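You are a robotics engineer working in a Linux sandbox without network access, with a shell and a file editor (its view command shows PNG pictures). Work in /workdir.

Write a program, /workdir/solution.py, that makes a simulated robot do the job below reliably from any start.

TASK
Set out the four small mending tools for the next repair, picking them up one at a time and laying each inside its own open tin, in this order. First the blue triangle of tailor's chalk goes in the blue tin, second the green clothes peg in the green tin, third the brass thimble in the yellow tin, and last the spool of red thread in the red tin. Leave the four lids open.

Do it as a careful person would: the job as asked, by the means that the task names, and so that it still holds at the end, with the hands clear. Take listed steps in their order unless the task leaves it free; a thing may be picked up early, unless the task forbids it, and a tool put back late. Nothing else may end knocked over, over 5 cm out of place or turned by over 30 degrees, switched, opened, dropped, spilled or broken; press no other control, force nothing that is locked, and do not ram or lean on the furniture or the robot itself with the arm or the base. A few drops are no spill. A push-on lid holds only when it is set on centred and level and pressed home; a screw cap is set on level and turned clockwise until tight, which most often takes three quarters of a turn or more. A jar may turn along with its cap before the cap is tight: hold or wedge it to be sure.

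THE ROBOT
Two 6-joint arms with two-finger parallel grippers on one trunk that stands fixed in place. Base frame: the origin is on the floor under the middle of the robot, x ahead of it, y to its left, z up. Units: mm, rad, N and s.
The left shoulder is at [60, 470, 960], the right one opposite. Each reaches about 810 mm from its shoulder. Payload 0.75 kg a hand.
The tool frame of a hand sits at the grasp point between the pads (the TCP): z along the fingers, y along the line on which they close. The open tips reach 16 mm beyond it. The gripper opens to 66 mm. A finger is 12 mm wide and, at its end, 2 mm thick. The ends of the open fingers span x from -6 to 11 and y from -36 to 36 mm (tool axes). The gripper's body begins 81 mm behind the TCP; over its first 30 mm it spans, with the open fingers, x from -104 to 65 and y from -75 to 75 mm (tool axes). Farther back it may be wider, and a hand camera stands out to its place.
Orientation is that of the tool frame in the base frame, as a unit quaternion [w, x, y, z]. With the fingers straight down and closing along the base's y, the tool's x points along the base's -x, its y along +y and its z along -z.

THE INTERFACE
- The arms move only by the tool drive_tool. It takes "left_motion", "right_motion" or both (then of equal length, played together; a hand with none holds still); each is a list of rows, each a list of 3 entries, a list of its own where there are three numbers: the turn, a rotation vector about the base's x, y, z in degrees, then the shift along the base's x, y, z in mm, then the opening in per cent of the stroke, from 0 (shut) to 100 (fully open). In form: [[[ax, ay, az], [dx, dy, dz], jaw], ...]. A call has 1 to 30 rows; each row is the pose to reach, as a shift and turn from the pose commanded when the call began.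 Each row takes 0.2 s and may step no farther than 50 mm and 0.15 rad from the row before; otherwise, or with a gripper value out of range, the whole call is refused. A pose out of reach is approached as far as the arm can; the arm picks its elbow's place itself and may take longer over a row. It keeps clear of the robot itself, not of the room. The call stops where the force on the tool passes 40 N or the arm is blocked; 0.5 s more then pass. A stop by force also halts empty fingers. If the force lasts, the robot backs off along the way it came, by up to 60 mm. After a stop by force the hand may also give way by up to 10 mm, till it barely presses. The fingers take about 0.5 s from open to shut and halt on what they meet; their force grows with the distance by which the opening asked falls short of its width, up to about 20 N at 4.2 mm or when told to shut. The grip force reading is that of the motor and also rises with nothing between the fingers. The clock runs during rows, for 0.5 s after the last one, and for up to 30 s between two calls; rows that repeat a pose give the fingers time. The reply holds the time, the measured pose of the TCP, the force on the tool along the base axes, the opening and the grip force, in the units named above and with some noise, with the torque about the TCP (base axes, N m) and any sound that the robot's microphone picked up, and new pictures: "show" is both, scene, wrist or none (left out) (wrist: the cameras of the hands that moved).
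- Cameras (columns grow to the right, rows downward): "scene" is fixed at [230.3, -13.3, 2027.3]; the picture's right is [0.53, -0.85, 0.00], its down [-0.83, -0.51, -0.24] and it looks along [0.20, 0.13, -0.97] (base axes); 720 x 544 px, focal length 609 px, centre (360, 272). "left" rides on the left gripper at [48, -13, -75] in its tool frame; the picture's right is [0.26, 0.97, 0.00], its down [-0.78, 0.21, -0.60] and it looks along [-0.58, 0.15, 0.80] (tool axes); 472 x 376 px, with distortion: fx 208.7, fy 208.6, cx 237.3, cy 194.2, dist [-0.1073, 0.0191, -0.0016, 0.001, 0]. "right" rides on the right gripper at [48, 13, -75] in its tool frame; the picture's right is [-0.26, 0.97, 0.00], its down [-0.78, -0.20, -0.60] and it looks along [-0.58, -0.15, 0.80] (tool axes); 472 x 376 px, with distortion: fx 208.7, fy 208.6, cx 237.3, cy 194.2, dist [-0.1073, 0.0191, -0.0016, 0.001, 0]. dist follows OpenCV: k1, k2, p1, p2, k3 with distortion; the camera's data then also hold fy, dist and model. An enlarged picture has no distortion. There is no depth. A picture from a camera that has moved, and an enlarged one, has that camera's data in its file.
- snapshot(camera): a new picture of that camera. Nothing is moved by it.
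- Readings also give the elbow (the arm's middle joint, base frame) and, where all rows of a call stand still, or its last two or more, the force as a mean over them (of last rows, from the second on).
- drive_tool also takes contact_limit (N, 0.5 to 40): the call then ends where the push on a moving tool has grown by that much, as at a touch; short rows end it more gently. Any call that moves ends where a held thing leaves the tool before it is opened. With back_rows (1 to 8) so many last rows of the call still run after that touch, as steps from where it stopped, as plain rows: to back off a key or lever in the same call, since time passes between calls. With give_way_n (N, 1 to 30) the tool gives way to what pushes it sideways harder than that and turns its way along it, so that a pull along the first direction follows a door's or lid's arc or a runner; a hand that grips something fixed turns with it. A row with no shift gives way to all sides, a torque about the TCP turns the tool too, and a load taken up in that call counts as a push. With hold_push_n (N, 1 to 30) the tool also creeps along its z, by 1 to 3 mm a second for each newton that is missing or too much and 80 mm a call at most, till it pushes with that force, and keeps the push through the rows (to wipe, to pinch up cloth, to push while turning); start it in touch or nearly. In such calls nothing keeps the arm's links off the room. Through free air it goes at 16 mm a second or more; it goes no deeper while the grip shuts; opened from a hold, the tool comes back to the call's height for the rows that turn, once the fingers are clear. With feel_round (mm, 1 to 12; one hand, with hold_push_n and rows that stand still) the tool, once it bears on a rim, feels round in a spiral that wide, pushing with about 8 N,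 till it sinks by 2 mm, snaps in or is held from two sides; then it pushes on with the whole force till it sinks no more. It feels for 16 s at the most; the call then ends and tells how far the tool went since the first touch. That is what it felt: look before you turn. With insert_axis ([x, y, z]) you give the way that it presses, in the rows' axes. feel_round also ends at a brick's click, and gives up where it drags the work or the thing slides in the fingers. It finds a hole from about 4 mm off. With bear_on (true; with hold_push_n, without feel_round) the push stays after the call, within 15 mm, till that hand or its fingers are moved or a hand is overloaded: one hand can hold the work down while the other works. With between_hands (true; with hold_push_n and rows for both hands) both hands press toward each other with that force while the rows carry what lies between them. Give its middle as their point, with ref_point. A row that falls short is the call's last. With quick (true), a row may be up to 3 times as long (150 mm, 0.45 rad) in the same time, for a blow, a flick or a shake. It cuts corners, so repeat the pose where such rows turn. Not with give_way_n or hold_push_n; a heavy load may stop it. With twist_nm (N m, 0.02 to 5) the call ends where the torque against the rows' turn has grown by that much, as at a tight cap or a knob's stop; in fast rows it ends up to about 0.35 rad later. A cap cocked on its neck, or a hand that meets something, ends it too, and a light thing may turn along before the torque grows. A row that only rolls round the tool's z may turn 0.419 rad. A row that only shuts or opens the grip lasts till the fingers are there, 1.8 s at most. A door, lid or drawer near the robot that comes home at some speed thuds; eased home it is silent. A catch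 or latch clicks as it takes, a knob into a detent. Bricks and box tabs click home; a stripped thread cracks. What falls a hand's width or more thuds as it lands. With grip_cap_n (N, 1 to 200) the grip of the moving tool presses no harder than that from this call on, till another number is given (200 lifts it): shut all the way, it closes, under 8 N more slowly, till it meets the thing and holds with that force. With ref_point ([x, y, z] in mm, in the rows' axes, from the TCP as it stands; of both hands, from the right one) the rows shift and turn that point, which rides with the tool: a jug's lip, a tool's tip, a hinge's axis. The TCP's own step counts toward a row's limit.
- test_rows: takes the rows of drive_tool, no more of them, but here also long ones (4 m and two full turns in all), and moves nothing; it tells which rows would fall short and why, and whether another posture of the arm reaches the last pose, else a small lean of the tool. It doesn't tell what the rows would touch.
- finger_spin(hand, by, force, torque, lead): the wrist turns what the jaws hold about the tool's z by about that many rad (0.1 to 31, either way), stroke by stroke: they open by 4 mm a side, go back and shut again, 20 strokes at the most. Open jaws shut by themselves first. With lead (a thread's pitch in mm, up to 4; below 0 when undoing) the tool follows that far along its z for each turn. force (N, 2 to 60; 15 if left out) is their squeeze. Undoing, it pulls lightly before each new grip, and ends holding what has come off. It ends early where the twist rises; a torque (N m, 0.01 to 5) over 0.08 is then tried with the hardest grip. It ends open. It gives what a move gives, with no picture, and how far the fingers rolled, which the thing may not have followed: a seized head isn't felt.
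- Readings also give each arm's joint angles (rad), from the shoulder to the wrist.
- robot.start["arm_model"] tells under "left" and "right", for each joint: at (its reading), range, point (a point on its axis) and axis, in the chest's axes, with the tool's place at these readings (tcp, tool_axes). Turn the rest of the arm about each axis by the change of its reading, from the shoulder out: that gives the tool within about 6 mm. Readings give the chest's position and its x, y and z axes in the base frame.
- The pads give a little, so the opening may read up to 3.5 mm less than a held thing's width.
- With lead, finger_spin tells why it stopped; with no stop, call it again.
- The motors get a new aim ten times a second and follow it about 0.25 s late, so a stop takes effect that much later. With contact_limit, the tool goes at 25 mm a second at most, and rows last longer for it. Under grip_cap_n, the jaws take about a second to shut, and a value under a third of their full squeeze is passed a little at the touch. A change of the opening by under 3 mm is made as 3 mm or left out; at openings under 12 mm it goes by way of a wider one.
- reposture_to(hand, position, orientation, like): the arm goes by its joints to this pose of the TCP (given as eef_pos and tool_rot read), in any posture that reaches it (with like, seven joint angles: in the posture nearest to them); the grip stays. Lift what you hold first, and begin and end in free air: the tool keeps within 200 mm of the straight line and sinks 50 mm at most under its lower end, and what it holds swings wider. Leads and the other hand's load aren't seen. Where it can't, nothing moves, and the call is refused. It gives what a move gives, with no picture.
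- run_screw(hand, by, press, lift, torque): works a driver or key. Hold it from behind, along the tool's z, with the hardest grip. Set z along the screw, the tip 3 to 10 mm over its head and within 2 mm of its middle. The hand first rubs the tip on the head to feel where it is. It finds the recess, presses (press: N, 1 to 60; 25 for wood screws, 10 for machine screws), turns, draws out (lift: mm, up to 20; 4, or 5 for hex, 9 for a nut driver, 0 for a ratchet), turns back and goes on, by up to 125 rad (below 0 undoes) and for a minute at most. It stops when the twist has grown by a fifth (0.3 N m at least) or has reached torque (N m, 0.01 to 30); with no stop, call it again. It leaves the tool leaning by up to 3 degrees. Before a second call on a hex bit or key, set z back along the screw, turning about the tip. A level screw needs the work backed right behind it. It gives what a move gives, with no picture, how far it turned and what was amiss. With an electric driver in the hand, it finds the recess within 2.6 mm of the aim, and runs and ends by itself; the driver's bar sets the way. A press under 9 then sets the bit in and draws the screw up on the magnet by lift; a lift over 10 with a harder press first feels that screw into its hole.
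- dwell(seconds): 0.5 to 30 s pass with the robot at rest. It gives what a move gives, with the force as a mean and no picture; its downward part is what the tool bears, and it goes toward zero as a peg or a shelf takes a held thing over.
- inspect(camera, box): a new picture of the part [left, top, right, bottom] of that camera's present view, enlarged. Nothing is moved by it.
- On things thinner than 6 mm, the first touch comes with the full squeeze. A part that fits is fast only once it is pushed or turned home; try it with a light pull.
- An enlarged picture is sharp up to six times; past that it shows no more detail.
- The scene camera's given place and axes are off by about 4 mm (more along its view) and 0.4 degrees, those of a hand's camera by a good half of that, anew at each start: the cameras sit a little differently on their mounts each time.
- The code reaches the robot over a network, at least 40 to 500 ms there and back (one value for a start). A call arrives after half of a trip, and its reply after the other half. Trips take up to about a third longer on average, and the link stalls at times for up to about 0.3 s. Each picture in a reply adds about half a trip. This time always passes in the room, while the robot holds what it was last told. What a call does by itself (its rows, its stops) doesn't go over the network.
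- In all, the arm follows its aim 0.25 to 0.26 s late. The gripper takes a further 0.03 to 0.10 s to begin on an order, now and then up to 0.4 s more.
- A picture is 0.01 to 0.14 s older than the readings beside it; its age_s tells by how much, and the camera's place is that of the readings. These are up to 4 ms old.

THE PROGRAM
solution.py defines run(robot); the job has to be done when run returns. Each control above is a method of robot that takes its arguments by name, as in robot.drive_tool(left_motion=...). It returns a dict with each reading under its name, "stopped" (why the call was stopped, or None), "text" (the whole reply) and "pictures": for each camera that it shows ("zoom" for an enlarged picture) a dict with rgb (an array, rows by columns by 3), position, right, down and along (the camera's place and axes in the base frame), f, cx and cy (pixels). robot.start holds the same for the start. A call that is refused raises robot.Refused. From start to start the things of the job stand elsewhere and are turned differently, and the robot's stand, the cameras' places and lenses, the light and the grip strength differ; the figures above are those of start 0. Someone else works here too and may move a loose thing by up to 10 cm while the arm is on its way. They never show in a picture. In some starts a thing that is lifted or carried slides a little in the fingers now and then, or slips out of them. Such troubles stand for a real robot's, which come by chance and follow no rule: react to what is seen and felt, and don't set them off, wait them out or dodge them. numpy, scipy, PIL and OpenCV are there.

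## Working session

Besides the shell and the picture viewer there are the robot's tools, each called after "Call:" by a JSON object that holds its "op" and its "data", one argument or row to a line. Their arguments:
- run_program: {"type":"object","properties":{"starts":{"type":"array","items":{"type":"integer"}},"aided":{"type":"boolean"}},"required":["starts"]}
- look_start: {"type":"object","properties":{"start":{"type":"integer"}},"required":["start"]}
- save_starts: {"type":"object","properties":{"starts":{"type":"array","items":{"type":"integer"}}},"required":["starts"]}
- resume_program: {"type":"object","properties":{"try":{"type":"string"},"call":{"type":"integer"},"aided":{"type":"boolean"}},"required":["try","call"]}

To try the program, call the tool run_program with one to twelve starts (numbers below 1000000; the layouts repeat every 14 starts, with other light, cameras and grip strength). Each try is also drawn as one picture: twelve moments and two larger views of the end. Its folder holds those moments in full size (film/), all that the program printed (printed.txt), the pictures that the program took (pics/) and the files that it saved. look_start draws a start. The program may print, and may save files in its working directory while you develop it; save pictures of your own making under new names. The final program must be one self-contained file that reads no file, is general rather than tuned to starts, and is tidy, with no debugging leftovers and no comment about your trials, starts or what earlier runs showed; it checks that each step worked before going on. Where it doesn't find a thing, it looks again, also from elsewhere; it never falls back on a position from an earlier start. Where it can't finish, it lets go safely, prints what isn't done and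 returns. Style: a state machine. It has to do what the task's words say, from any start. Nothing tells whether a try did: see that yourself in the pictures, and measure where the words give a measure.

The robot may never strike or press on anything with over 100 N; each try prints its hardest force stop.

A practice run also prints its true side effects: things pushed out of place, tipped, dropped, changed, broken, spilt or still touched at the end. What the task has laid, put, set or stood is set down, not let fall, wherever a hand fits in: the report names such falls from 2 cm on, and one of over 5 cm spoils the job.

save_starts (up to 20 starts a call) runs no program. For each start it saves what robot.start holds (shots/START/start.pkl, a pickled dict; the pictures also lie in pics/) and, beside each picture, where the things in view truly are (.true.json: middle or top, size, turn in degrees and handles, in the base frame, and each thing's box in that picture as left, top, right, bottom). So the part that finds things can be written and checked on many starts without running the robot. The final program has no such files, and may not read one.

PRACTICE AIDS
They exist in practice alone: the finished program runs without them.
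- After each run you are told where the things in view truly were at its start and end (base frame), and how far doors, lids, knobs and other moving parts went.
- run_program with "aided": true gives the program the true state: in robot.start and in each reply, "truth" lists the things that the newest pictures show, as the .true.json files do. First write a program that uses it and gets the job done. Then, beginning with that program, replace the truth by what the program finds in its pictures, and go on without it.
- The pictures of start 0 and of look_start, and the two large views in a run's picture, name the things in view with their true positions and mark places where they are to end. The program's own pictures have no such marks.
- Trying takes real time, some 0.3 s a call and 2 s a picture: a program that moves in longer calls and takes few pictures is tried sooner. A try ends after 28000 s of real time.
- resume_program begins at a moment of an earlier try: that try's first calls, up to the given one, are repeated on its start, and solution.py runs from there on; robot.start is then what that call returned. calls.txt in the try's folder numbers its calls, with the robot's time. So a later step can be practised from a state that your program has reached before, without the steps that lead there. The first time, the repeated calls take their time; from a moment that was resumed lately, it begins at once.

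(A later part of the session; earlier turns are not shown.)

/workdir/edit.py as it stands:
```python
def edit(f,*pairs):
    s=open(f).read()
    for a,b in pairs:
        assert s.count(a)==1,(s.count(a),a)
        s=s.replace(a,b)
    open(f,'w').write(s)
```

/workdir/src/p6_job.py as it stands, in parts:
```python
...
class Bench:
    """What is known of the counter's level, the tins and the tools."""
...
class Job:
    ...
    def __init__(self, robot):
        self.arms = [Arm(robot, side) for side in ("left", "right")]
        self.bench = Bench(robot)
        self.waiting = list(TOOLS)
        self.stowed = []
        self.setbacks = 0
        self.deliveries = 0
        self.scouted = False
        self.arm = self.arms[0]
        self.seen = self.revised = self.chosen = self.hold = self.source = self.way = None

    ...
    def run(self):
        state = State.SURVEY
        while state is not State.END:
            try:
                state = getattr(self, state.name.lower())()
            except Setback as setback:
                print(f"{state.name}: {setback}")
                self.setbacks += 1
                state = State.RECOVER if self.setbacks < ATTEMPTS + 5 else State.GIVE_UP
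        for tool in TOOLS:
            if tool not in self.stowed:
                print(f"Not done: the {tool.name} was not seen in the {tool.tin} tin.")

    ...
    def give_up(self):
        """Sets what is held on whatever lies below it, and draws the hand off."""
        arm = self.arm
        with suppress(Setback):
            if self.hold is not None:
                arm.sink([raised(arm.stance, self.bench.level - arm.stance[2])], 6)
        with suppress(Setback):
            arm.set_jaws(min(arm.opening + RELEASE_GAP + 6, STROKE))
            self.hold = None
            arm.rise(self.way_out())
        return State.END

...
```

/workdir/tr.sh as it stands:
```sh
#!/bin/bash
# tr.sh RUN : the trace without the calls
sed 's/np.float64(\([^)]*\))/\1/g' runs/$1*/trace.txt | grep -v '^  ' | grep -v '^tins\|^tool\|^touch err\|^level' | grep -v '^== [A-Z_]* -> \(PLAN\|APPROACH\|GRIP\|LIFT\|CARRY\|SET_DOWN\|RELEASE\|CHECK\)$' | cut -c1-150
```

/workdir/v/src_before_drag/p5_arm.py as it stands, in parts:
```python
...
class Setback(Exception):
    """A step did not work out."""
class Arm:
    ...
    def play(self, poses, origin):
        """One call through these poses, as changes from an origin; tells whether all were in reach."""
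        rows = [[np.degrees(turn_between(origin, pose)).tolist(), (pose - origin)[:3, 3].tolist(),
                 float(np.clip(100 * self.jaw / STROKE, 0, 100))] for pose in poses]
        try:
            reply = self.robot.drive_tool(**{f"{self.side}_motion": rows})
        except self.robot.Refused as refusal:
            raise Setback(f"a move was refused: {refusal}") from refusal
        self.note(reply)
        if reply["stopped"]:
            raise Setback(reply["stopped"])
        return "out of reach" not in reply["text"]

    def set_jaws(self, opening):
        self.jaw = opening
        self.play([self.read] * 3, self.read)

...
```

```bash
cd /workdir && ./tr.sh 019_start40; echo ------; ./tr.sh 019_start35; cat dbg.py; cat drop.py
```

```text
locate blue#0 (328.6 256.0 929.5) y10 m0.96
plan 1.0 c15 [270.  10.  -0.] 0.0 61.0 [438.1 167.1 -0.0 y-175.9 l6.7,-9.2]
plan -1.0 c847 [150. -49.   3.] 0.0 61.0 [441.9 143.0 34.7 y-301.3 l38.1,-23.8]
sight blue#0 (327.6 254.7 929.5) y10 m0.91 in hand [-35.5 -17.9 120.5]
sight blue#0 (327.7 254.6 929.5) y10 m0.88 in hand [-10.   -1.5  86.9]
sight blue#0 (327.9 255.3 929.5) y11 m0.93 in hand [-1.2 -1.4 16.1]
touched; off by [-1.6 0.3 1.0 y-0.1 l0.4,0.1]
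sight blue#0 (328.2 255.7 929.5) y10 m0.95 in hand [ 2.9 -0.8  0.5]
touched; off by [1.5 0.9 2.1 y-0.1 l0.2,0.2]
sight blue#0 (328.5 255.9 929.5) y10 m0.96 in hand [-0.2 -0.6 -0.3]
DROP blue carry [330.2 198.0 1023.6 y-175.0 l3.9,-11.2]
!! carry dropped
== RECOVER -> SURVEY
locate blue#0 (332.6 251.4 929.5) y10 m0.97
plan 1.0 c15 [270.  10.   0.] 0.0 61.0 [438.1 167.2 0.0 y-175.8 l6.7,-9.2]
plan -1.0 c807 [150. -48.   3.] 0.0 61.0 [448.0 151.3 34.0 y-306.4 l38.2,-29.1]
sight blue#0 (330.8 250.3 929.5) y11 m0.86 in hand [-42.3 -10.  119.2]
sight blue#0 (331.7 249.9 929.5) y11 m0.88 in hand [-9.  -1.2 87.7]
sight blue#0 (330.1 250.2 929.5) y9 m0.93 in hand [-2.1 -1.1 16.1]
touched; off by [0.2 0.4 0.7 y-0.3 l-0.0,-0.1]
sight blue#0 (330.7 250.7 929.5) y10 m0.96 in hand [ 1.4 -1.2 -0.2]
== CARRY -> ALIGN
touched; off by [0.1 1.0 -0.5 y0.3 l0.1,-0.2]
lies_in blue True
== CHECK -> SURVEY
locate green#0 (301.7 -7.0 929.5) y-61 m0.88
plan 1.0 c35 [90.  3. -0.] 2.0 39.0 [430.9 0.4 3.6 y-181.3 l-9.3,-6.4]
plan -1.0 c24 [-90.  14.   1.] 12.0 39.0 [444.6 -4.6 -0.1 y-179.8 l8.6,-14.1]
sight green#0 (301.9 -8.5 929.5) y-61 m0.92 in hand [-17.7   8.1 113.5]
sight green#0 (301.0 -8.6 929.5) y-61 m0.90 in hand [-14.7   2.5  92.8]
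sight green#0 (301.6 -7.7 929.5) y-61 m0.93 in hand [-5.2 -0.  15.6]
touched; off by [-0.8 -1.4 0.7 y-0.0 l0.1,0.0]
sight green#0 (301.5 -7.1 929.5) y-62 m0.92 in hand [-0.8 -2.9 -0.3]
DROP green lift [307.0 -19.0 984.4 y118.6 l-10.8,-7.9]
!! lift dropped
== RECOVER -> SURVEY
locate green#0 (375.3 21.8 929.5) y-76 m0.89
plan 1.0 c251 [ 90. -33. -19.] 1.0 28.0 [430.1 -10.6 1.5 y-145.9 l-22.1,2.5]
plan -1.0 c293 [-90.  11.  23.] 1.0 28.0 [433.7 -3.4 0.4 y-178.2 l10.6,-8.6]
sight green#0 (373.3 21.9 929.5) y-75 m0.95 in hand [-35.6  -0.2 105.3]
sight green#0 (373.3 20.9 929.5) y-77 m0.93 in hand [  4.6 -26.8  76.4]
== APPROACH -> DRAG
touched; off by [1.9 -1.4 -2.2 y-0.2 l-0.6,-0.7]
== DRAG -> RECOVER
== RECOVER -> SURVEY
locate green#0 (335.6 25.5 929.5) y-76 m0.90
plan 1.0 c33 [-90.  15.   0.] 12.0 28.0 [445.0 -2.5 -0.2 y-179.9 l-8.6,-14.6]
plan -1.0 c38 [-90.   3.   8.] 12.0 39.0 [445.0 -3.9 -0.1 y-178.8 l8.7,-14.4]
sight green#0 (335.7 24.2 929.5) y-76 m0.94 in hand [-29.8  -8.1 106.8]
sight green#0 (334.9 23.3 929.5) y-77 m0.88 in hand [-22.4  -3.   84.7]
sight green#0 (335.2 25.8 929.5) y-76 m0.93 in hand [-6.7 -3.7 17.6]
touched; off by [-0.1 -0.2 0.3 y0.4 l0.1,-0.4]
sight green#0 (335.6 25.6 929.5) y-76 m0.88 in hand [ 0.  -2.3 -0.4]
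== CARRY -> ALIGN
touched; off by [0.9 -0.1 -1.8 y-0.1 l0.2,-0.4]
lies_in green True
== CHECK -> SURVEY
locate brass#0 (323.4 -150.8 929.5) y0 m0.93
plan 1.0 c219 [237.  33. -16.] 0.0 41.0 [444.7 -188.7 22.2 y-200.7 l-39.4,-31.7]
plan -1.0 c11 [277.  16.  -0.] 0.0 41.0 [444.9 -165.1 -0.0 y-183.4 l-8.3,-13.7]
sight brass#0 (323.7 -152.0 929.5) y0 m0.94 in hand [-44.2   7.  106.6]
sight brass#0 (322.8 -151.6 929.5) y0 m0.91 in hand [-19.    2.2  82.1]
sight brass#0 (323.5 -150.9 929.5) y0 m0.89 in hand [-5.2 -1.2 29.3]
touched; off by [-0.0 -0.4 -0.8 y0.2 l-0.0,-0.1]
sight brass#0 (323.9 -150.6 929.5) y0 m0.90 in hand [ 2.1 -1.4  0.9]
touched; off by [0.1 0.5 0.1 y-0.1 l-0.0,0.1]
sight brass#0 (323.8 -150.8 929.5) y0 m0.90 in hand [1.3 0.  0.4]
DROP brass carry [338.9 -166.0 1034.8 y176.8 l-6.3,-16.3]
!! carry dropped
== RECOVER -> SURVEY
locate brass#1 (369.9 -228.0 929.5) y-61 m0.88
plan 1.0 c751 [-90.  43.   9.] -2.0 30.0 [444.8 -186.5 24.0 y-197.7 l-37.4,-32.2]
plan -1.0 c103 [ 90.  17. -16.] -2.0 30.0 [446.1 -168.2 -0.2 y-183.4 l-11.0,-14.9]
sight brass#1 (369.8 -228.3 929.5) y-64 m0.82 in hand [-42.3   8.3 107.8]
sight brass#1 (369.4 -227.8 929.5) y-63 m0.88 in hand [-22.5  -7.8  73.8]
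sight brass#1 (369.2 -227.8 929.5) y-64 m0.85 in hand [-5.9 -1.9 24.8]
touched; off by [-1.9 0.5 4.8 y0.3 l-0.2,0.2]
sight brass#1 (369.6 -227.9 929.5) y-63 m0.80 in hand [-0.3  1.8  0.4]
!! grip stopped in row 1 (right hand): the force on the tool passed its limit at 40 N (the readings are from after the stop); the commanded pose is no
== RECOVER -> SURVEY
locate brass#1 (383.9 -221.8 929.5) y-80 m0.92
plan 1.0 c1056 [-90.  40.  24.] -2.0 30.0 [442.9 -186.1 24.2 y-216.5 l-41.2,-27.5]
plan -1.0 c444 [ 90.  -2. -26.] -2.0 30.0 [441.5 -170.1 -0.1 y-185.0 l-15.8,-9.9]
sight brass#1 (383.5 -223.0 929.5) y-81 m0.92 in hand [-40.9  11.8 113. ]
sight brass#1 (383.1 -223.3 929.5) y-82 m0.88 in hand [ -6.2 -48.3  68.6]
!! approach the hand met something on its way down
== RECOVER -> SURVEY
locate brass#1 (383.8 -221.5 929.5) y-81 m0.95
plan 1.0 c675 [ 90. -44. -25.] -2.0 30.0 [452.6 -164.6 25.1 y-110.6 l-39.5,-26.0]
plan -1.0 c182 [ 90.  -3. -22.] -2.0 30.0 [444.6 -166.0 -0.1 y-184.2 l-15.1,-9.8]
sight brass#1 (383.6 -222.7 929.5) y-83 m0.81 in hand [-45.8  13.2 104.7]
sight brass#1 (382.7 -222.7 929.5) y-81 m0.83 in hand [  4.8 -23.8  79. ]
sight brass#1 (382.4 -223.4 929.5) y-82 m0.84 in hand [ 3.3 -9.2 27.4]
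touched; off by [-0.6 0.2 -1.0 y0.3 l0.1,-0.0]
sight brass#1 (382.4 -223.7 929.5) y-81 m0.78 in hand [ 0.2  1.6 -0.3]
SLID [ 0.1 -0.  -3.2] [-0. -5.  0.]
== CARRY -> ALIGN
SLID [1. 0. 0.] [0. 0. 0.]
!! align the tin is not where it was
== CARRY -> ALIGN
touched; off by [-0.3 -1.0 -4.7 y-0.3 l-0.1,0.1]
lies_in yellow True
== CHECK -> SURVEY
locate spool#0 (320.0 -281.0 929.5) y0 m0.94
plan 1.0 c1805 [249.  36. -42.] 0.0 39.0 [415.0 -353.6 32.2 y-196.1 l-69.5,-25.7]
plan -1.0 c3 [257.  12.  -0.] 0.0 50.0 [437.2 -324.6 -0.1 y-179.4 l0.1,-11.7]
sight spool#0 (320.2 -280.9 929.5) y0 m0.96 in hand [-37.6  -1.6 104. ]
sight spool#0 (318.9 -281.2 929.5) y0 m0.97 in hand [-11.4  -2.2  69.7]
sight spool#0 (318.8 -280.8 929.5) y0 m0.98 in hand [-5.5 -1.8 33.7]
sight spool#0 (319.4 -280.7 929.5) y0 m0.97 in hand [ 1.5 -0.3 -1.3]
DROP spool carry [330.5 -311.3 1036.3 y176.4 l0.2,-11.8]
!! carry dropped
== RECOVER -> SURVEY
locate spool#0 (319.7 -278.6 929.5) y0 m0.94
plan 1.0 c1870 [243.  40. -35.] 0.0 39.0 [412.2 -354.5 28.7 y-199.1 l-73.4,-17.6]
plan -1.0 c3 [257.  12.   0.] 0.0 50.0 [437.0 -325.1 -0.1 y-178.5 l0.3,-11.7]
sight spool#0 (319.9 -278.9 929.5) y0 m0.97 in hand [-40.2   3.3  94.1]
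sight spool#0 (318.6 -278.7 929.5) y0 m0.96 in hand [-12.9  -0.1  72.2]
sight spool#0 (318.5 -278.5 929.5) y0 m0.97 in hand [-5.4 -1.8 34.4]
sight spool#0 (319.0 -278.3 929.5) y0 m0.97 in hand [ 0.5 -1.2 -0.1]
== CARRY -> ALIGN
touched; off by [1.6 -0.1 -1.3 y-0.2 l-0.1,-0.2]
lies_in red True
== CHECK -> CLEAR
== CLEAR -> END
------
locate blue#0 (378.8 192.7 922.6) y124 m0.93
plan 1.0 c15 [150.  10.  -0.] 0.0 61.0 [487.5 211.8 -0.1 y183.8 l6.6,-9.3]
plan -1.0 c733 [390. -44.   4.] 0.0 61.0 [492.7 165.0 40.0 y58.4 l42.7,-33.5]
sight blue#0 (378.1 192.6 922.6) y124 m0.89 in hand [-51.  -11.  106.5]
sight blue#0 (378.6 192.7 922.6) y123 m0.90 in hand [-10.9  -2.1  84.4]
sight blue#0 (377.2 191.6 922.6) y123 m0.96 in hand [-5.6 -0.  15.5]
touched; off by [-0.1 -0.3 -1.5 y-0.0 l-0.1,0.2]
sight blue#0 (377.1 191.8 922.6) y123 m0.97 in hand [-2.2 -1.1 -0.5]
touched; off by [-0.3 0.7 -0.3 y0.2 l-0.1,-0.0]
sight blue#0 (377.5 191.5 922.6) y124 m0.95 in hand [-1.7 -0.2  0. ]
== CARRY -> ALIGN
DROP blue align [478.9 210.8 1006.9 y-177.5 l7.4,-10.8]
!! align dropped
== RECOVER -> SURVEY
locate blue#0 (360.4 193.3 922.6) y-5 m0.92
plan 1.0 c15 [270.  10.   0.] 0.0 61.0 [487.6 211.7 -0.1 y183.7 l6.6,-9.2]
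plan -1.0 c650 [150. -42.  -5.] 0.0 61.0 [486.0 174.2 37.9 y56.1 l47.8,-34.4]
sight blue#0 (360.1 193.5 922.6) y-6 m0.90 in hand [-43.2  -8.3 121.2]
sight blue#0 (360.0 193.0 922.6) y-5 m0.91 in hand [-11.   -0.6  86.8]
sight blue#0 (359.9 192.7 922.6) y-6 m0.96 in hand [-5.2  0.  13.6]
touched; off by [0.2 0.1 -2.3 y-0.0 l0.0,-0.2]
sight blue#0 (360.1 192.5 922.6) y-5 m0.94 in hand [-2.4 -0.1 -0.1]
touched; off by [0.2 1.5 -0.3 y-0.3 l-0.3,-0.2]
sight blue#0 (359.9 192.7 922.6) y-5 m0.95 in hand [-2.3  0.1 -0.1]
touched; off by [-0.2 1.6 -0.2 y0.5 l-0.3,-0.2]
sight blue#0 (359.9 192.9 922.6) y-5 m0.94 in hand [-2.   0.3  0.2]
== CARRY -> ALIGN
touched; off by [0.1 0.9 -2.9 y0.2 l0.0,0.1]
lies_in blue True
== CHECK -> SURVEY
locate green#0 (372.7 32.0 922.6) y90 m0.87
plan 1.0 c26 [-90.   6.   0.] 12.0 39.0 [494.5 48.5 -0.3 y-179.2 l-4.8,-14.4]
plan -1.0 c65 [-90.  20.   2.] 12.0 39.0 [494.2 57.9 7.5 y-169.7 l23.3,-24.3]
sight green#0 (372.6 32.0 922.6) y90 m0.90 in hand [-21.9  -5.1 118.8]
sight green#0 (371.9 32.3 922.6) y89 m0.88 in hand [ 0.5  2.  92.4]
sight green#0 (372.1 32.7 922.6) y90 m0.91 in hand [-1.5 -0.8 18.1]
touched; off by [-0.8 1.3 -1.6 y0.0 l0.1,0.3]
sight green#0 (372.7 32.0 922.6) y89 m0.93 in hand [-2.2 -0.5 -0. ]
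touched; off by [-0.9 1.2 -0.4 y-0.0 l-0.0,0.1]
sight green#0 (372.7 31.8 922.6) y89 m0.94 in hand [-1.6 -0.6 -0.1]
DROP green carry [392.4 48.1 1021.8 y-156.4 l-5.2,-13.5]
!! carry dropped
== RECOVER -> SURVEY
locate green#0 (382.8 -3.1 922.6) y-24 m0.90
plan 1.0 c23 [-90.  14.  -0.] 12.0 39.0 [494.1 42.3 -0.2 y-179.1 l-6.9,-14.2]
plan -1.0 c62 [-90.  20.   7.] 12.0 39.0 [494.0 63.4 7.2 y-168.7 l26.1,-23.4]
sight green#0 (381.3 -2.7 922.6) y-24 m0.88 in hand [-28.6  -2.9 113.7]
sight green#0 (380.7 -2.7 922.6) y-25 m0.89 in hand [-16.4  -0.8  85.4]
sight green#0 (380.8 -2.9 922.6) y-25 m0.93 in hand [-5.2 -0.3 21.8]
touched; off by [-0.4 0.6 1.6 y0.2 l0.3,-0.5]
sight green#0 (380.0 -3.4 922.6) y-24 m0.92 in hand [-2.1 -0.2 -0.1]
touched; off by [-1.6 -0.2 -1.5 y-0.4 l-0.5,-0.1]
sight green#0 (379.9 -3.3 922.6) y-24 m0.93 in hand [-0.9 -1.5 -0.3]
== CARRY -> ALIGN
touched; off by [-0.8 1.4 -2.5 y-0.1 l0.0,-0.1]
lies_in green True
== CHECK -> SURVEY
locate brass#0 (372.1 -107.5 922.6) y0 m0.93
plan 1.0 c160 [244.  32. -15.] 0.0 41.0 [495.0 -140.3 19.1 y-193.4 l-33.9,-33.4]
plan -1.0 c11 [276.  16.  -0.] 0.0 41.0 [494.5 -121.1 -0.1 y-183.2 l-8.2,-13.7]
sight brass#0 (373.2 -108.7 922.6) y0 m0.94 in hand [-50.7   3.9 107.5]
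sight brass#0 (372.2 -107.7 922.6) y0 m0.91 in hand [-21.1  -1.7  86. ]
sight brass#0 (372.5 -106.9 922.6) y0 m0.85 in hand [-10.5  -3.1  30.4]
touched; off by [0.0 0.2 0.7 y0.2 l-0.0,-0.1]
sight brass#0 (372.6 -107.0 922.6) y0 m0.79 in hand [-0.9 -1.8 -0.3]
DROP brass carry [391.0 -125.0 1029.6 y176.4 l-4.6,-19.7]
!! carry dropped
== RECOVER -> SURVEY
locate brass#0 (404.2 -245.4 922.6) y0 m0.66
plan 1.0 c780 [ 64. -45.  31.] 0.0 30.0 [496.9 -111.4 21.8 y-50.5 l-36.8,-26.3]
plan -1.0 c22 [251.  12.  -0.] 0.0 41.0 [494.3 -121.3 -0.1 y-183.7 l-7.9,-13.5]
!! sight_tool the tool is not where it was seen
!! approach the tool is not where it was seen
== RECOVER -> SURVEY
locate brass#0 (404.2 -245.5 922.6) y0 m0.62
plan 1.0 c783 [ 64. -46.  31.] 0.0 30.0 [491.3 -112.4 23.6 y-51.9 l-38.9,-23.5]
plan -1.0 c22 [251.  12.  -0.] 0.0 41.0 [494.3 -121.4 -0.0 y-183.8 l-7.8,-13.5]
!! sight_tool the tool is not where it was seen
!! approach the tool is not where it was seen
== RECOVER -> SURVEY
locate brass#1 (405.2 -246.7 922.6) y-41 m0.62
plan 1.0 c922 [ 90. -50.  16.] -2.0 41.0 [492.1 -139.9 19.8 y-105.4 l-48.3,-15.7]
plan -1.0 c26 [-90.  26.   7.] -2.0 41.0 [491.8 -117.7 -0.1 y-181.1 l-0.2,-12.6]
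!! sight_tool the tool is not where it was seen
!! approach the tool is not where it was seen
== RECOVER -> SURVEY
locate None
== SURVEY -> PEER
lies_in yellow False
lies_in yellow False
== PEER -> SEARCH
plan 1.0 c5012 [-90. -38.  -3.] -2.0 30.0 [485.2 -115.2 24.2 y-162.7 l-33.4,-15.8]
plan -1.0 c4840 [90. 30.  5.] -2.0 30.0 [497.1 -120.6 -0.0 y-183.2 l-7.3,-15.8]
!! sight_tool the tool is not where it was seen
!! approach the tool is not where it was seen
== RECOVER -> SURVEY
locate None
== SURVEY -> PEER
lies_in yellow False
lies_in yellow False
== PEER -> SEARCH
plan 1.0 c273 [-109.   37.  -26.] 0.0 30.0 [495.7 -140.4 19.3 y-193.3 l-34.1,-33.8]
plan -1.0 c20 [273.  17. -14.] 0.0 41.0 [496.5 -124.0 -0.0 y-183.5 l-10.8,-15.8]
sight brass#0 (417.8 -178.6 922.6) y0 m0.87 in hand [-41.    0.5 108.7]
sight brass#0 (416.9 -178.2 922.6) y0 m0.90 in hand [-18.2 -24.4  82.6]
sight brass#0 (416.6 -177.7 922.6) y0 m0.91 in hand [-10.3 -11.3  28.7]
touched; off by [0.1 -0.1 -0.3 y0.1 l-0.1,-0.3]
sight brass#0 (416.6 -176.8 922.6) y0 m0.87 in hand [-1.2 -3.1 -0.6]
== CARRY -> ALIGN
SLID [-1.   0.   7.5] [0. 0. 0.]
touched; off by [-0.7 -0.9 -7.8 y0.0 l-0.1,-0.1]
lies_in yellow True
== CHECK -> SURVEY
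locate spool#0 (385.6 -235.2 922.6) y0 m0.95
plan 1.0 c816 [246.  38. -35.] 0.0 39.0 [445.5 -231.1 39.4 y-226.1 l-54.9,-32.7]
plan -1.0 c3 [259.  12.  -0.] 0.0 50.0 [488.0 -276.7 -0.1 y-179.6 l0.1,-11.7]
sight spool#0 (386.1 -236.0 922.6) y0 m0.96 in hand [-41.3   3.1  99.1]
sight spool#0 (385.3 -235.2 922.6) y0 m0.97 in hand [-11.4   0.6  71. ]
sight spool#0 (385.4 -234.7 922.6) y0 m0.96 in hand [-10.1  -3.   34. ]
sight spool#0 (385.0 -234.5 922.6) y0 m0.96 in hand [-0.7 -1.5 -0.2]
DROP spool carry [388.2 -275.5 1037.5 y179.7 l0.3,-12.5]
!! carry dropped
== RECOVER -> SURVEY
locate spool#1 (403.8 -229.9 922.6) y95 m0.95
plan 1.0 c1248 [-90. -47. -23.] 0.0 39.0 [431.9 -181.7 55.1 y-84.6 l-48.3,-26.1]
plan -1.0 c32 [90. 11. 19.] 0.0 39.0 [487.7 -277.6 -0.1 y-178.5 l4.6,-10.6]
sight spool#1 (403.7 -230.8 922.6) y95 m0.95 in hand [-42.3   6.3 110.6]
sight spool#1 (403.9 -229.9 922.6) y94 m0.93 in hand [-11.4  22.7  86.9]
sight spool#1 (403.9 -229.2 922.6) y95 m0.88 in hand [-10.1  11.7  33.2]
touched; off by [0.2 -0.5 -0.2 y0.2 l-0.1,-0.2]
sight spool#1 (404.3 -228.8 922.6) y95 m0.88 in hand [-2.4 -0.6 -0.6]
touched; off by [-0.3 -1.0 -0.1 y-0.3 l-0.1,0.0]
sight spool#1 (404.1 -229.0 922.6) y95 m0.87 in hand [-2.4 -0.4 -0.4]
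touched; off by [-0.1 -0.8 -0.1 y-0.5 l-0.4,0.3]
sight spool#1 (404.0 -228.9 922.6) y95 m0.88 in hand [-2.5 -0.3 -0.6]
== CARRY -> ALIGN
touched; off by [1.4 -0.0 -0.4 y-0.0 l0.1,-0.4]
lies_in red True
== CHECK -> CLEAR
== CLEAR -> END
# ---- development only: records calls and what the program thought
import pickle, time, traceback
_plain_run = run
TRACE = []
def _t(*a): TRACE.append(' '.join(str(x) for x in a))
def _f(q): return '[%.1f %.1f %.1f y%.1f l%.1f,%.1f]' % (*q[:3], *np.degrees(q[3:]))
def _e(e): return '[%.1f %.1f %.1f | %.1f %.1f %.1f]' % (*e[:3], *np.degrees(e[3:]))
def _pack(reply):
    r = {k: v for k, v in reply.items() if k not in ('pictures',)}
    r['pictures'] = {k: dict(p, rgb=cv2.imencode('.jpg', np.ascontiguousarray(p['rgb']), [cv2.IMWRITE_JPEG_QUALITY, 97, cv2.IMWRITE_JPEG_SAMPLING_FACTOR, cv2.IMWRITE_JPEG_SAMPLING_FACTOR_444])[1]) for k, p in (reply.get('pictures') or {}).items()}
    return r
class _Rec:
    def __init__(s, robot): s.r = robot; s.start = robot.start; s.Refused = robot.Refused; s.log = [('start', {}, _pack(robot.start))]
    def __getattr__(s, name):
        def call(**kw):
            reply = getattr(s.r, name)(**kw); s.log.append((name, kw, _pack(reply))); n = len(s.log) - 1
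            if name == 'drive_tool':
                for h in ('left', 'right'):
                    if h + '_motion' in kw:
                        m = kw[h + '_motion']
                        _t(' ', n, h[0], 't%.0f' % reply['t'], len(m), np.round(m[-1][0], 1).tolist(), np.round(m[-1][1], 1).tolist(), '->', reply[h + '_eef_pos'], 'F', reply[h + '_force'], 'o', reply[h + '_opening'], reply['stopped'] or '', 'OUT-OF-REACH' if 'out of reach' in reply['text'] else '', [v for k, v in reply.items() if 'sound' in k or 'heard' in k] or '')
            else: _t(' ', n, name, kw)
            return reply
        return call
NOTES = []
def _wrap(owner, name, say):
    f = owner[name] if isinstance(owner, dict) else getattr(owner, name)
    def g(*a, **k):
        try: r = f(*a, **k)
        except Setback as s: _t('!!', name, s); raise
        say(r, *a, **k); return r
    if isinstance(owner, dict): owner[name] = g
    else: setattr(owner, name, g)
def _n(): return len(_REC.log) - 1
def _s(s): return 'None' if s is None else '%s#%d (%.1f %.1f %.1f) y%.0f m%.2f' % (s.tool.look, s.tool.shapes.index(s.shape), *s.position, s.yaw / DEG, s.match)
def _draw(kind, view, bodies): NOTES.append((_n(), kind, view.pose.copy(), [np.asarray(b) for b in bodies]))
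def _tins(r, arm, view, tins):
    w = np.exp((arm.mount_votes - arm.mount_votes.max()) / 0.03)
    _t('tins', r, 'err', _e(arm.limb.error), 'sd', _e(np.sqrt(np.diag(arm.doubt))), 'mount', (w @ MOUNT_SHIFTS / w.sum()).round(1), 'at', _f(arm.stance))
    _draw('tins', view, tin_bodies(tins)); _draw('fingers', view, [carry(arm.pose, b) for b in finger_bodies(arm.opening)])
_wrap(Arm, 'learn_from_tins', _tins)
_wrap(globals(), 'align_tins', lambda r, view, tins, *a, **k: len(tins) > 1 and _t('  align', {c[0]: (r.count[c], round(float(r.found[c]), 2)) for c in r.count if r.count[c]}))
_wrap(Arm, 'learn_from_tool', lambda r, arm, view, seen, known: _t('tool', r, _s(seen), 'miss', (seen.position - known.position).round(1), 'err', _e(arm.limb.error)))
_wrap(Arm, 'learn_from_touch', lambda r, arm, level: _t('touch err', _e(arm.limb.error)))
_wrap(Arm, 'touch_down', lambda r, arm, stance: _t('touched; off by', _f(arm.stance - arm.limb.unwound(stance))))
_wrap(globals(), 'fit_tool', lambda r, view, *a, **k: _draw('tool', view, [carry(r.pose, r.shape.points)]))
_wrap(Hold, 'follow', lambda r, h, view, hand: (_draw('tool', view, [carry(hand, h.points)]), _draw('edges', view, [carry(hand @ h.pose @ inverse(h.gripped), h.edges)]), r and (_t('SLID', (h.pose - h.gripped)[:3, 3].round(1), np.degrees(turn_between(h.gripped, h.pose)).round()), print('slid', (h.pose - h.gripped)[:3, 3].round(1), np.degrees(turn_between(h.gripped, h.pose)).round()))))
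_wrap(Bench, 'locate', lambda r, b, *a: _t('locate', _s(r)))
_wrap(Bench, 'survey', lambda r, b: _t('level', b.level, {c[0]: (*t.pose[:2, 3].round(1).tolist(), round(float(np.degrees(np.arctan2(t.pose[1, 0], t.pose[0, 0]))), 1)) for c, t in b.tins.items()}))
_wrap(globals(), 'plan_grasp', lambda r, limb, *a: _t('plan', limb.outward, 'c%.0f' % r.cost, np.degrees(r.grasp[:3]).round(), r.grasp[3].round(), r.opening, _f(r.set_down)))
_wrap(Job, 'sight_tool', lambda r, j: _t('sight', _s(r), 'in hand', (inverse(j.arm.pose) @ r.pose - inverse(hand_pose(j.chosen.stance(r))) @ r.pose)[:3, 3].round(1)))
_wrap(globals(), 'lies_in', lambda r, view, tin, tins: (_t('lies_in', tin.colour, r), NOTES.append((_n(), 'in:' + tin.colour, view.pose.copy(), [tin.pose.copy()]))))
for _st in State:
    if _st is not State.END: _wrap(Job, _st.name.lower(), lambda r, j, _st=_st: _t('==', _st.name, '->', r.name))
def run(robot):
    global _REC
    _REC = _Rec(robot); t0 = time.process_time()
    try: _plain_run(_REC)
    except Exception: print(traceback.format_exc()[-900:]); _t(traceback.format_exc())
    finally:
        print('calls', len(_REC.log), 'cpu %.0f' % (time.process_time() - t0))
        pickle.dump((_REC.log, NOTES), open('log.pkl', 'wb')); open('trace.txt', 'w').write('\n'.join(TRACE) + '\n')
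# ---- development only: lets each tool fall once on its way
_DROPPED = set(); _JOB = []
_init = Job.__init__
def _init2(self, robot):
    _init(self, robot); _JOB.append(self); self.rnd = np.random.default_rng(int(abs(robot.start['left_eef_pos'][0] * 10 + robot.start['right_eef_pos'][1] * 1000)))
    self.when = {t: self.rnd.choice(WHEN) for t in TOOLS}
Job.__init__ = _init2
WHEN = ['lift', 'carry', 'carry', 'align']
_play = Arm.play
def _play2(self, poses, origin):
    import inspect
    j = _JOB[0] if _JOB else None
    if j and j.hold is not None and j.tool not in _DROPPED and len(poses) > 1 and j.when[j.tool] in [f.function for f in inspect.stack(0)] and (j.when[j.tool] != 'lift' or len(poses) > 4):
        _DROPPED.add(j.tool); k = int(j.rnd.integers(max(1, len(poses) // 3), len(poses)))
        rows = [[np.degrees(turn_between(origin, p)).tolist(), (p - origin)[:3, 3].tolist(), 0.0 if i < k - 1 else 100 * (self.opening + 8) / 66] for i, p in enumerate(poses[:k + 1])]
        self.note(self.robot.drive_tool(**{f'{self.side}_motion': rows})); _t('DROP', j.tool.look, j.when[j.tool], _f(self.stance)); print('DROP', j.tool.look, j.when[j.tool], _f(self.stance))
        self.set_jaws(0); raise Setback('dropped')
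    return _play(self, poses, origin)
Arm.play = _play2
```

```bash
cd /workdir && cp -r src v/src_before_final && python3 - <<'E'
from edit import edit
edit('src/p5_arm.py',
('''        try:
            reply = self.robot.drive_tool(**{f"{self.side}_motion": rows})
        except self.robot.Refused as refusal:
            raise Setback(f"a move was refused: {refusal}") from refusal
''','''        reply = self.robot.drive_tool(**{f"{self.side}_motion": rows})
'''))
edit('src/p6_job.py',
('''        self.bench = Bench(robot)
''','''        self.bench = Bench(robot)
        self.troubles = (Setback, robot.Refused)
'''),
('''            except Setback as setback:
                print(f"{state.name}: {setback}")
''','''            except self.troubles as trouble:
                print(f"{state.name}: {trouble}")
'''),
('''        with suppress(Setback):
            if self.hold is not None:''','''        with suppress(*self.troubles):
            if self.hold is not None:'''),
('''        with suppress(Setback):
            arm.set_jaws(min''','''        with suppress(*self.troubles):
            arm.set_jaws(min'''))
E
cat build.sh; ./build.sh; python3 - <<'E'
import ast,re,collections
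src=open('/workdir/solution.py').read()
t=ast.parse(src)
names=collections.Counter(re.findall(r'[A-Za-z_][A-Za-z_0-9]*',src))
defs=[]
for n in ast.walk(t):
    if isinstance(n,(ast.FunctionDef,ast.ClassDef)): defs.append(n.name)
    if isinstance(n,ast.Assign):
        for x in n.targets:
            for y in ast.walk(x):
                if isinstance(y,ast.Name): defs.append(y.id)
                if isinstance(y,ast.Attribute): defs.append(y.attr)
    if isinstance(n,(ast.Import,ast.ImportFrom)):
        for a in n.names: defs.append(a.asname or a.name)
    if isinstance(n,ast.arg): defs.append(n.arg)
print(sorted({d for d in defs if names[d]<2}))
print('long',[i+1 for i,l in enumerate(src.split('\n')) if len(l)>120])
for f in ast.walk(t):
    if isinstance(f,ast.FunctionDef):
        used={n.id for n in ast.walk(f) if isinstance(n,ast.Name) and isinstance(n.ctx,ast.Load)}
        st={n.id for n in ast.walk(f) if isinstance(n,ast.Name) and isinstance(n.ctx,ast.Store)}|{a.arg for a in f.args.args}
        u=st-used-{'_','self'}
        if u: print(f.name,u)
print(re.findall(r'.*(?:open\(|pickle|truth|_t\(|NOTES).*',src))
E
```

```text
#!/bin/bash
cd /workdir; python3 - "$@" <<'P'
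import glob,sys
s="\n\n\n".join(open(f).read().strip("\n") for f in sorted(glob.glob('src/p[0-9]*.py')))+"\n"
open('lib.py','w').write(s)
for extra in sys.argv[1:]: s+="\n\n"+open(extra).read()
open('solution.py','w').write(s)
P
['align', 'approach', 'check', 'give_up', 'lift', 'peer', 'put_back', 'recover', 'release', 'scout', 'search']
long []
[]
```

```bash
cd /workdir && cp solution.py v/sol_020.py
```

```text
(no output)
```

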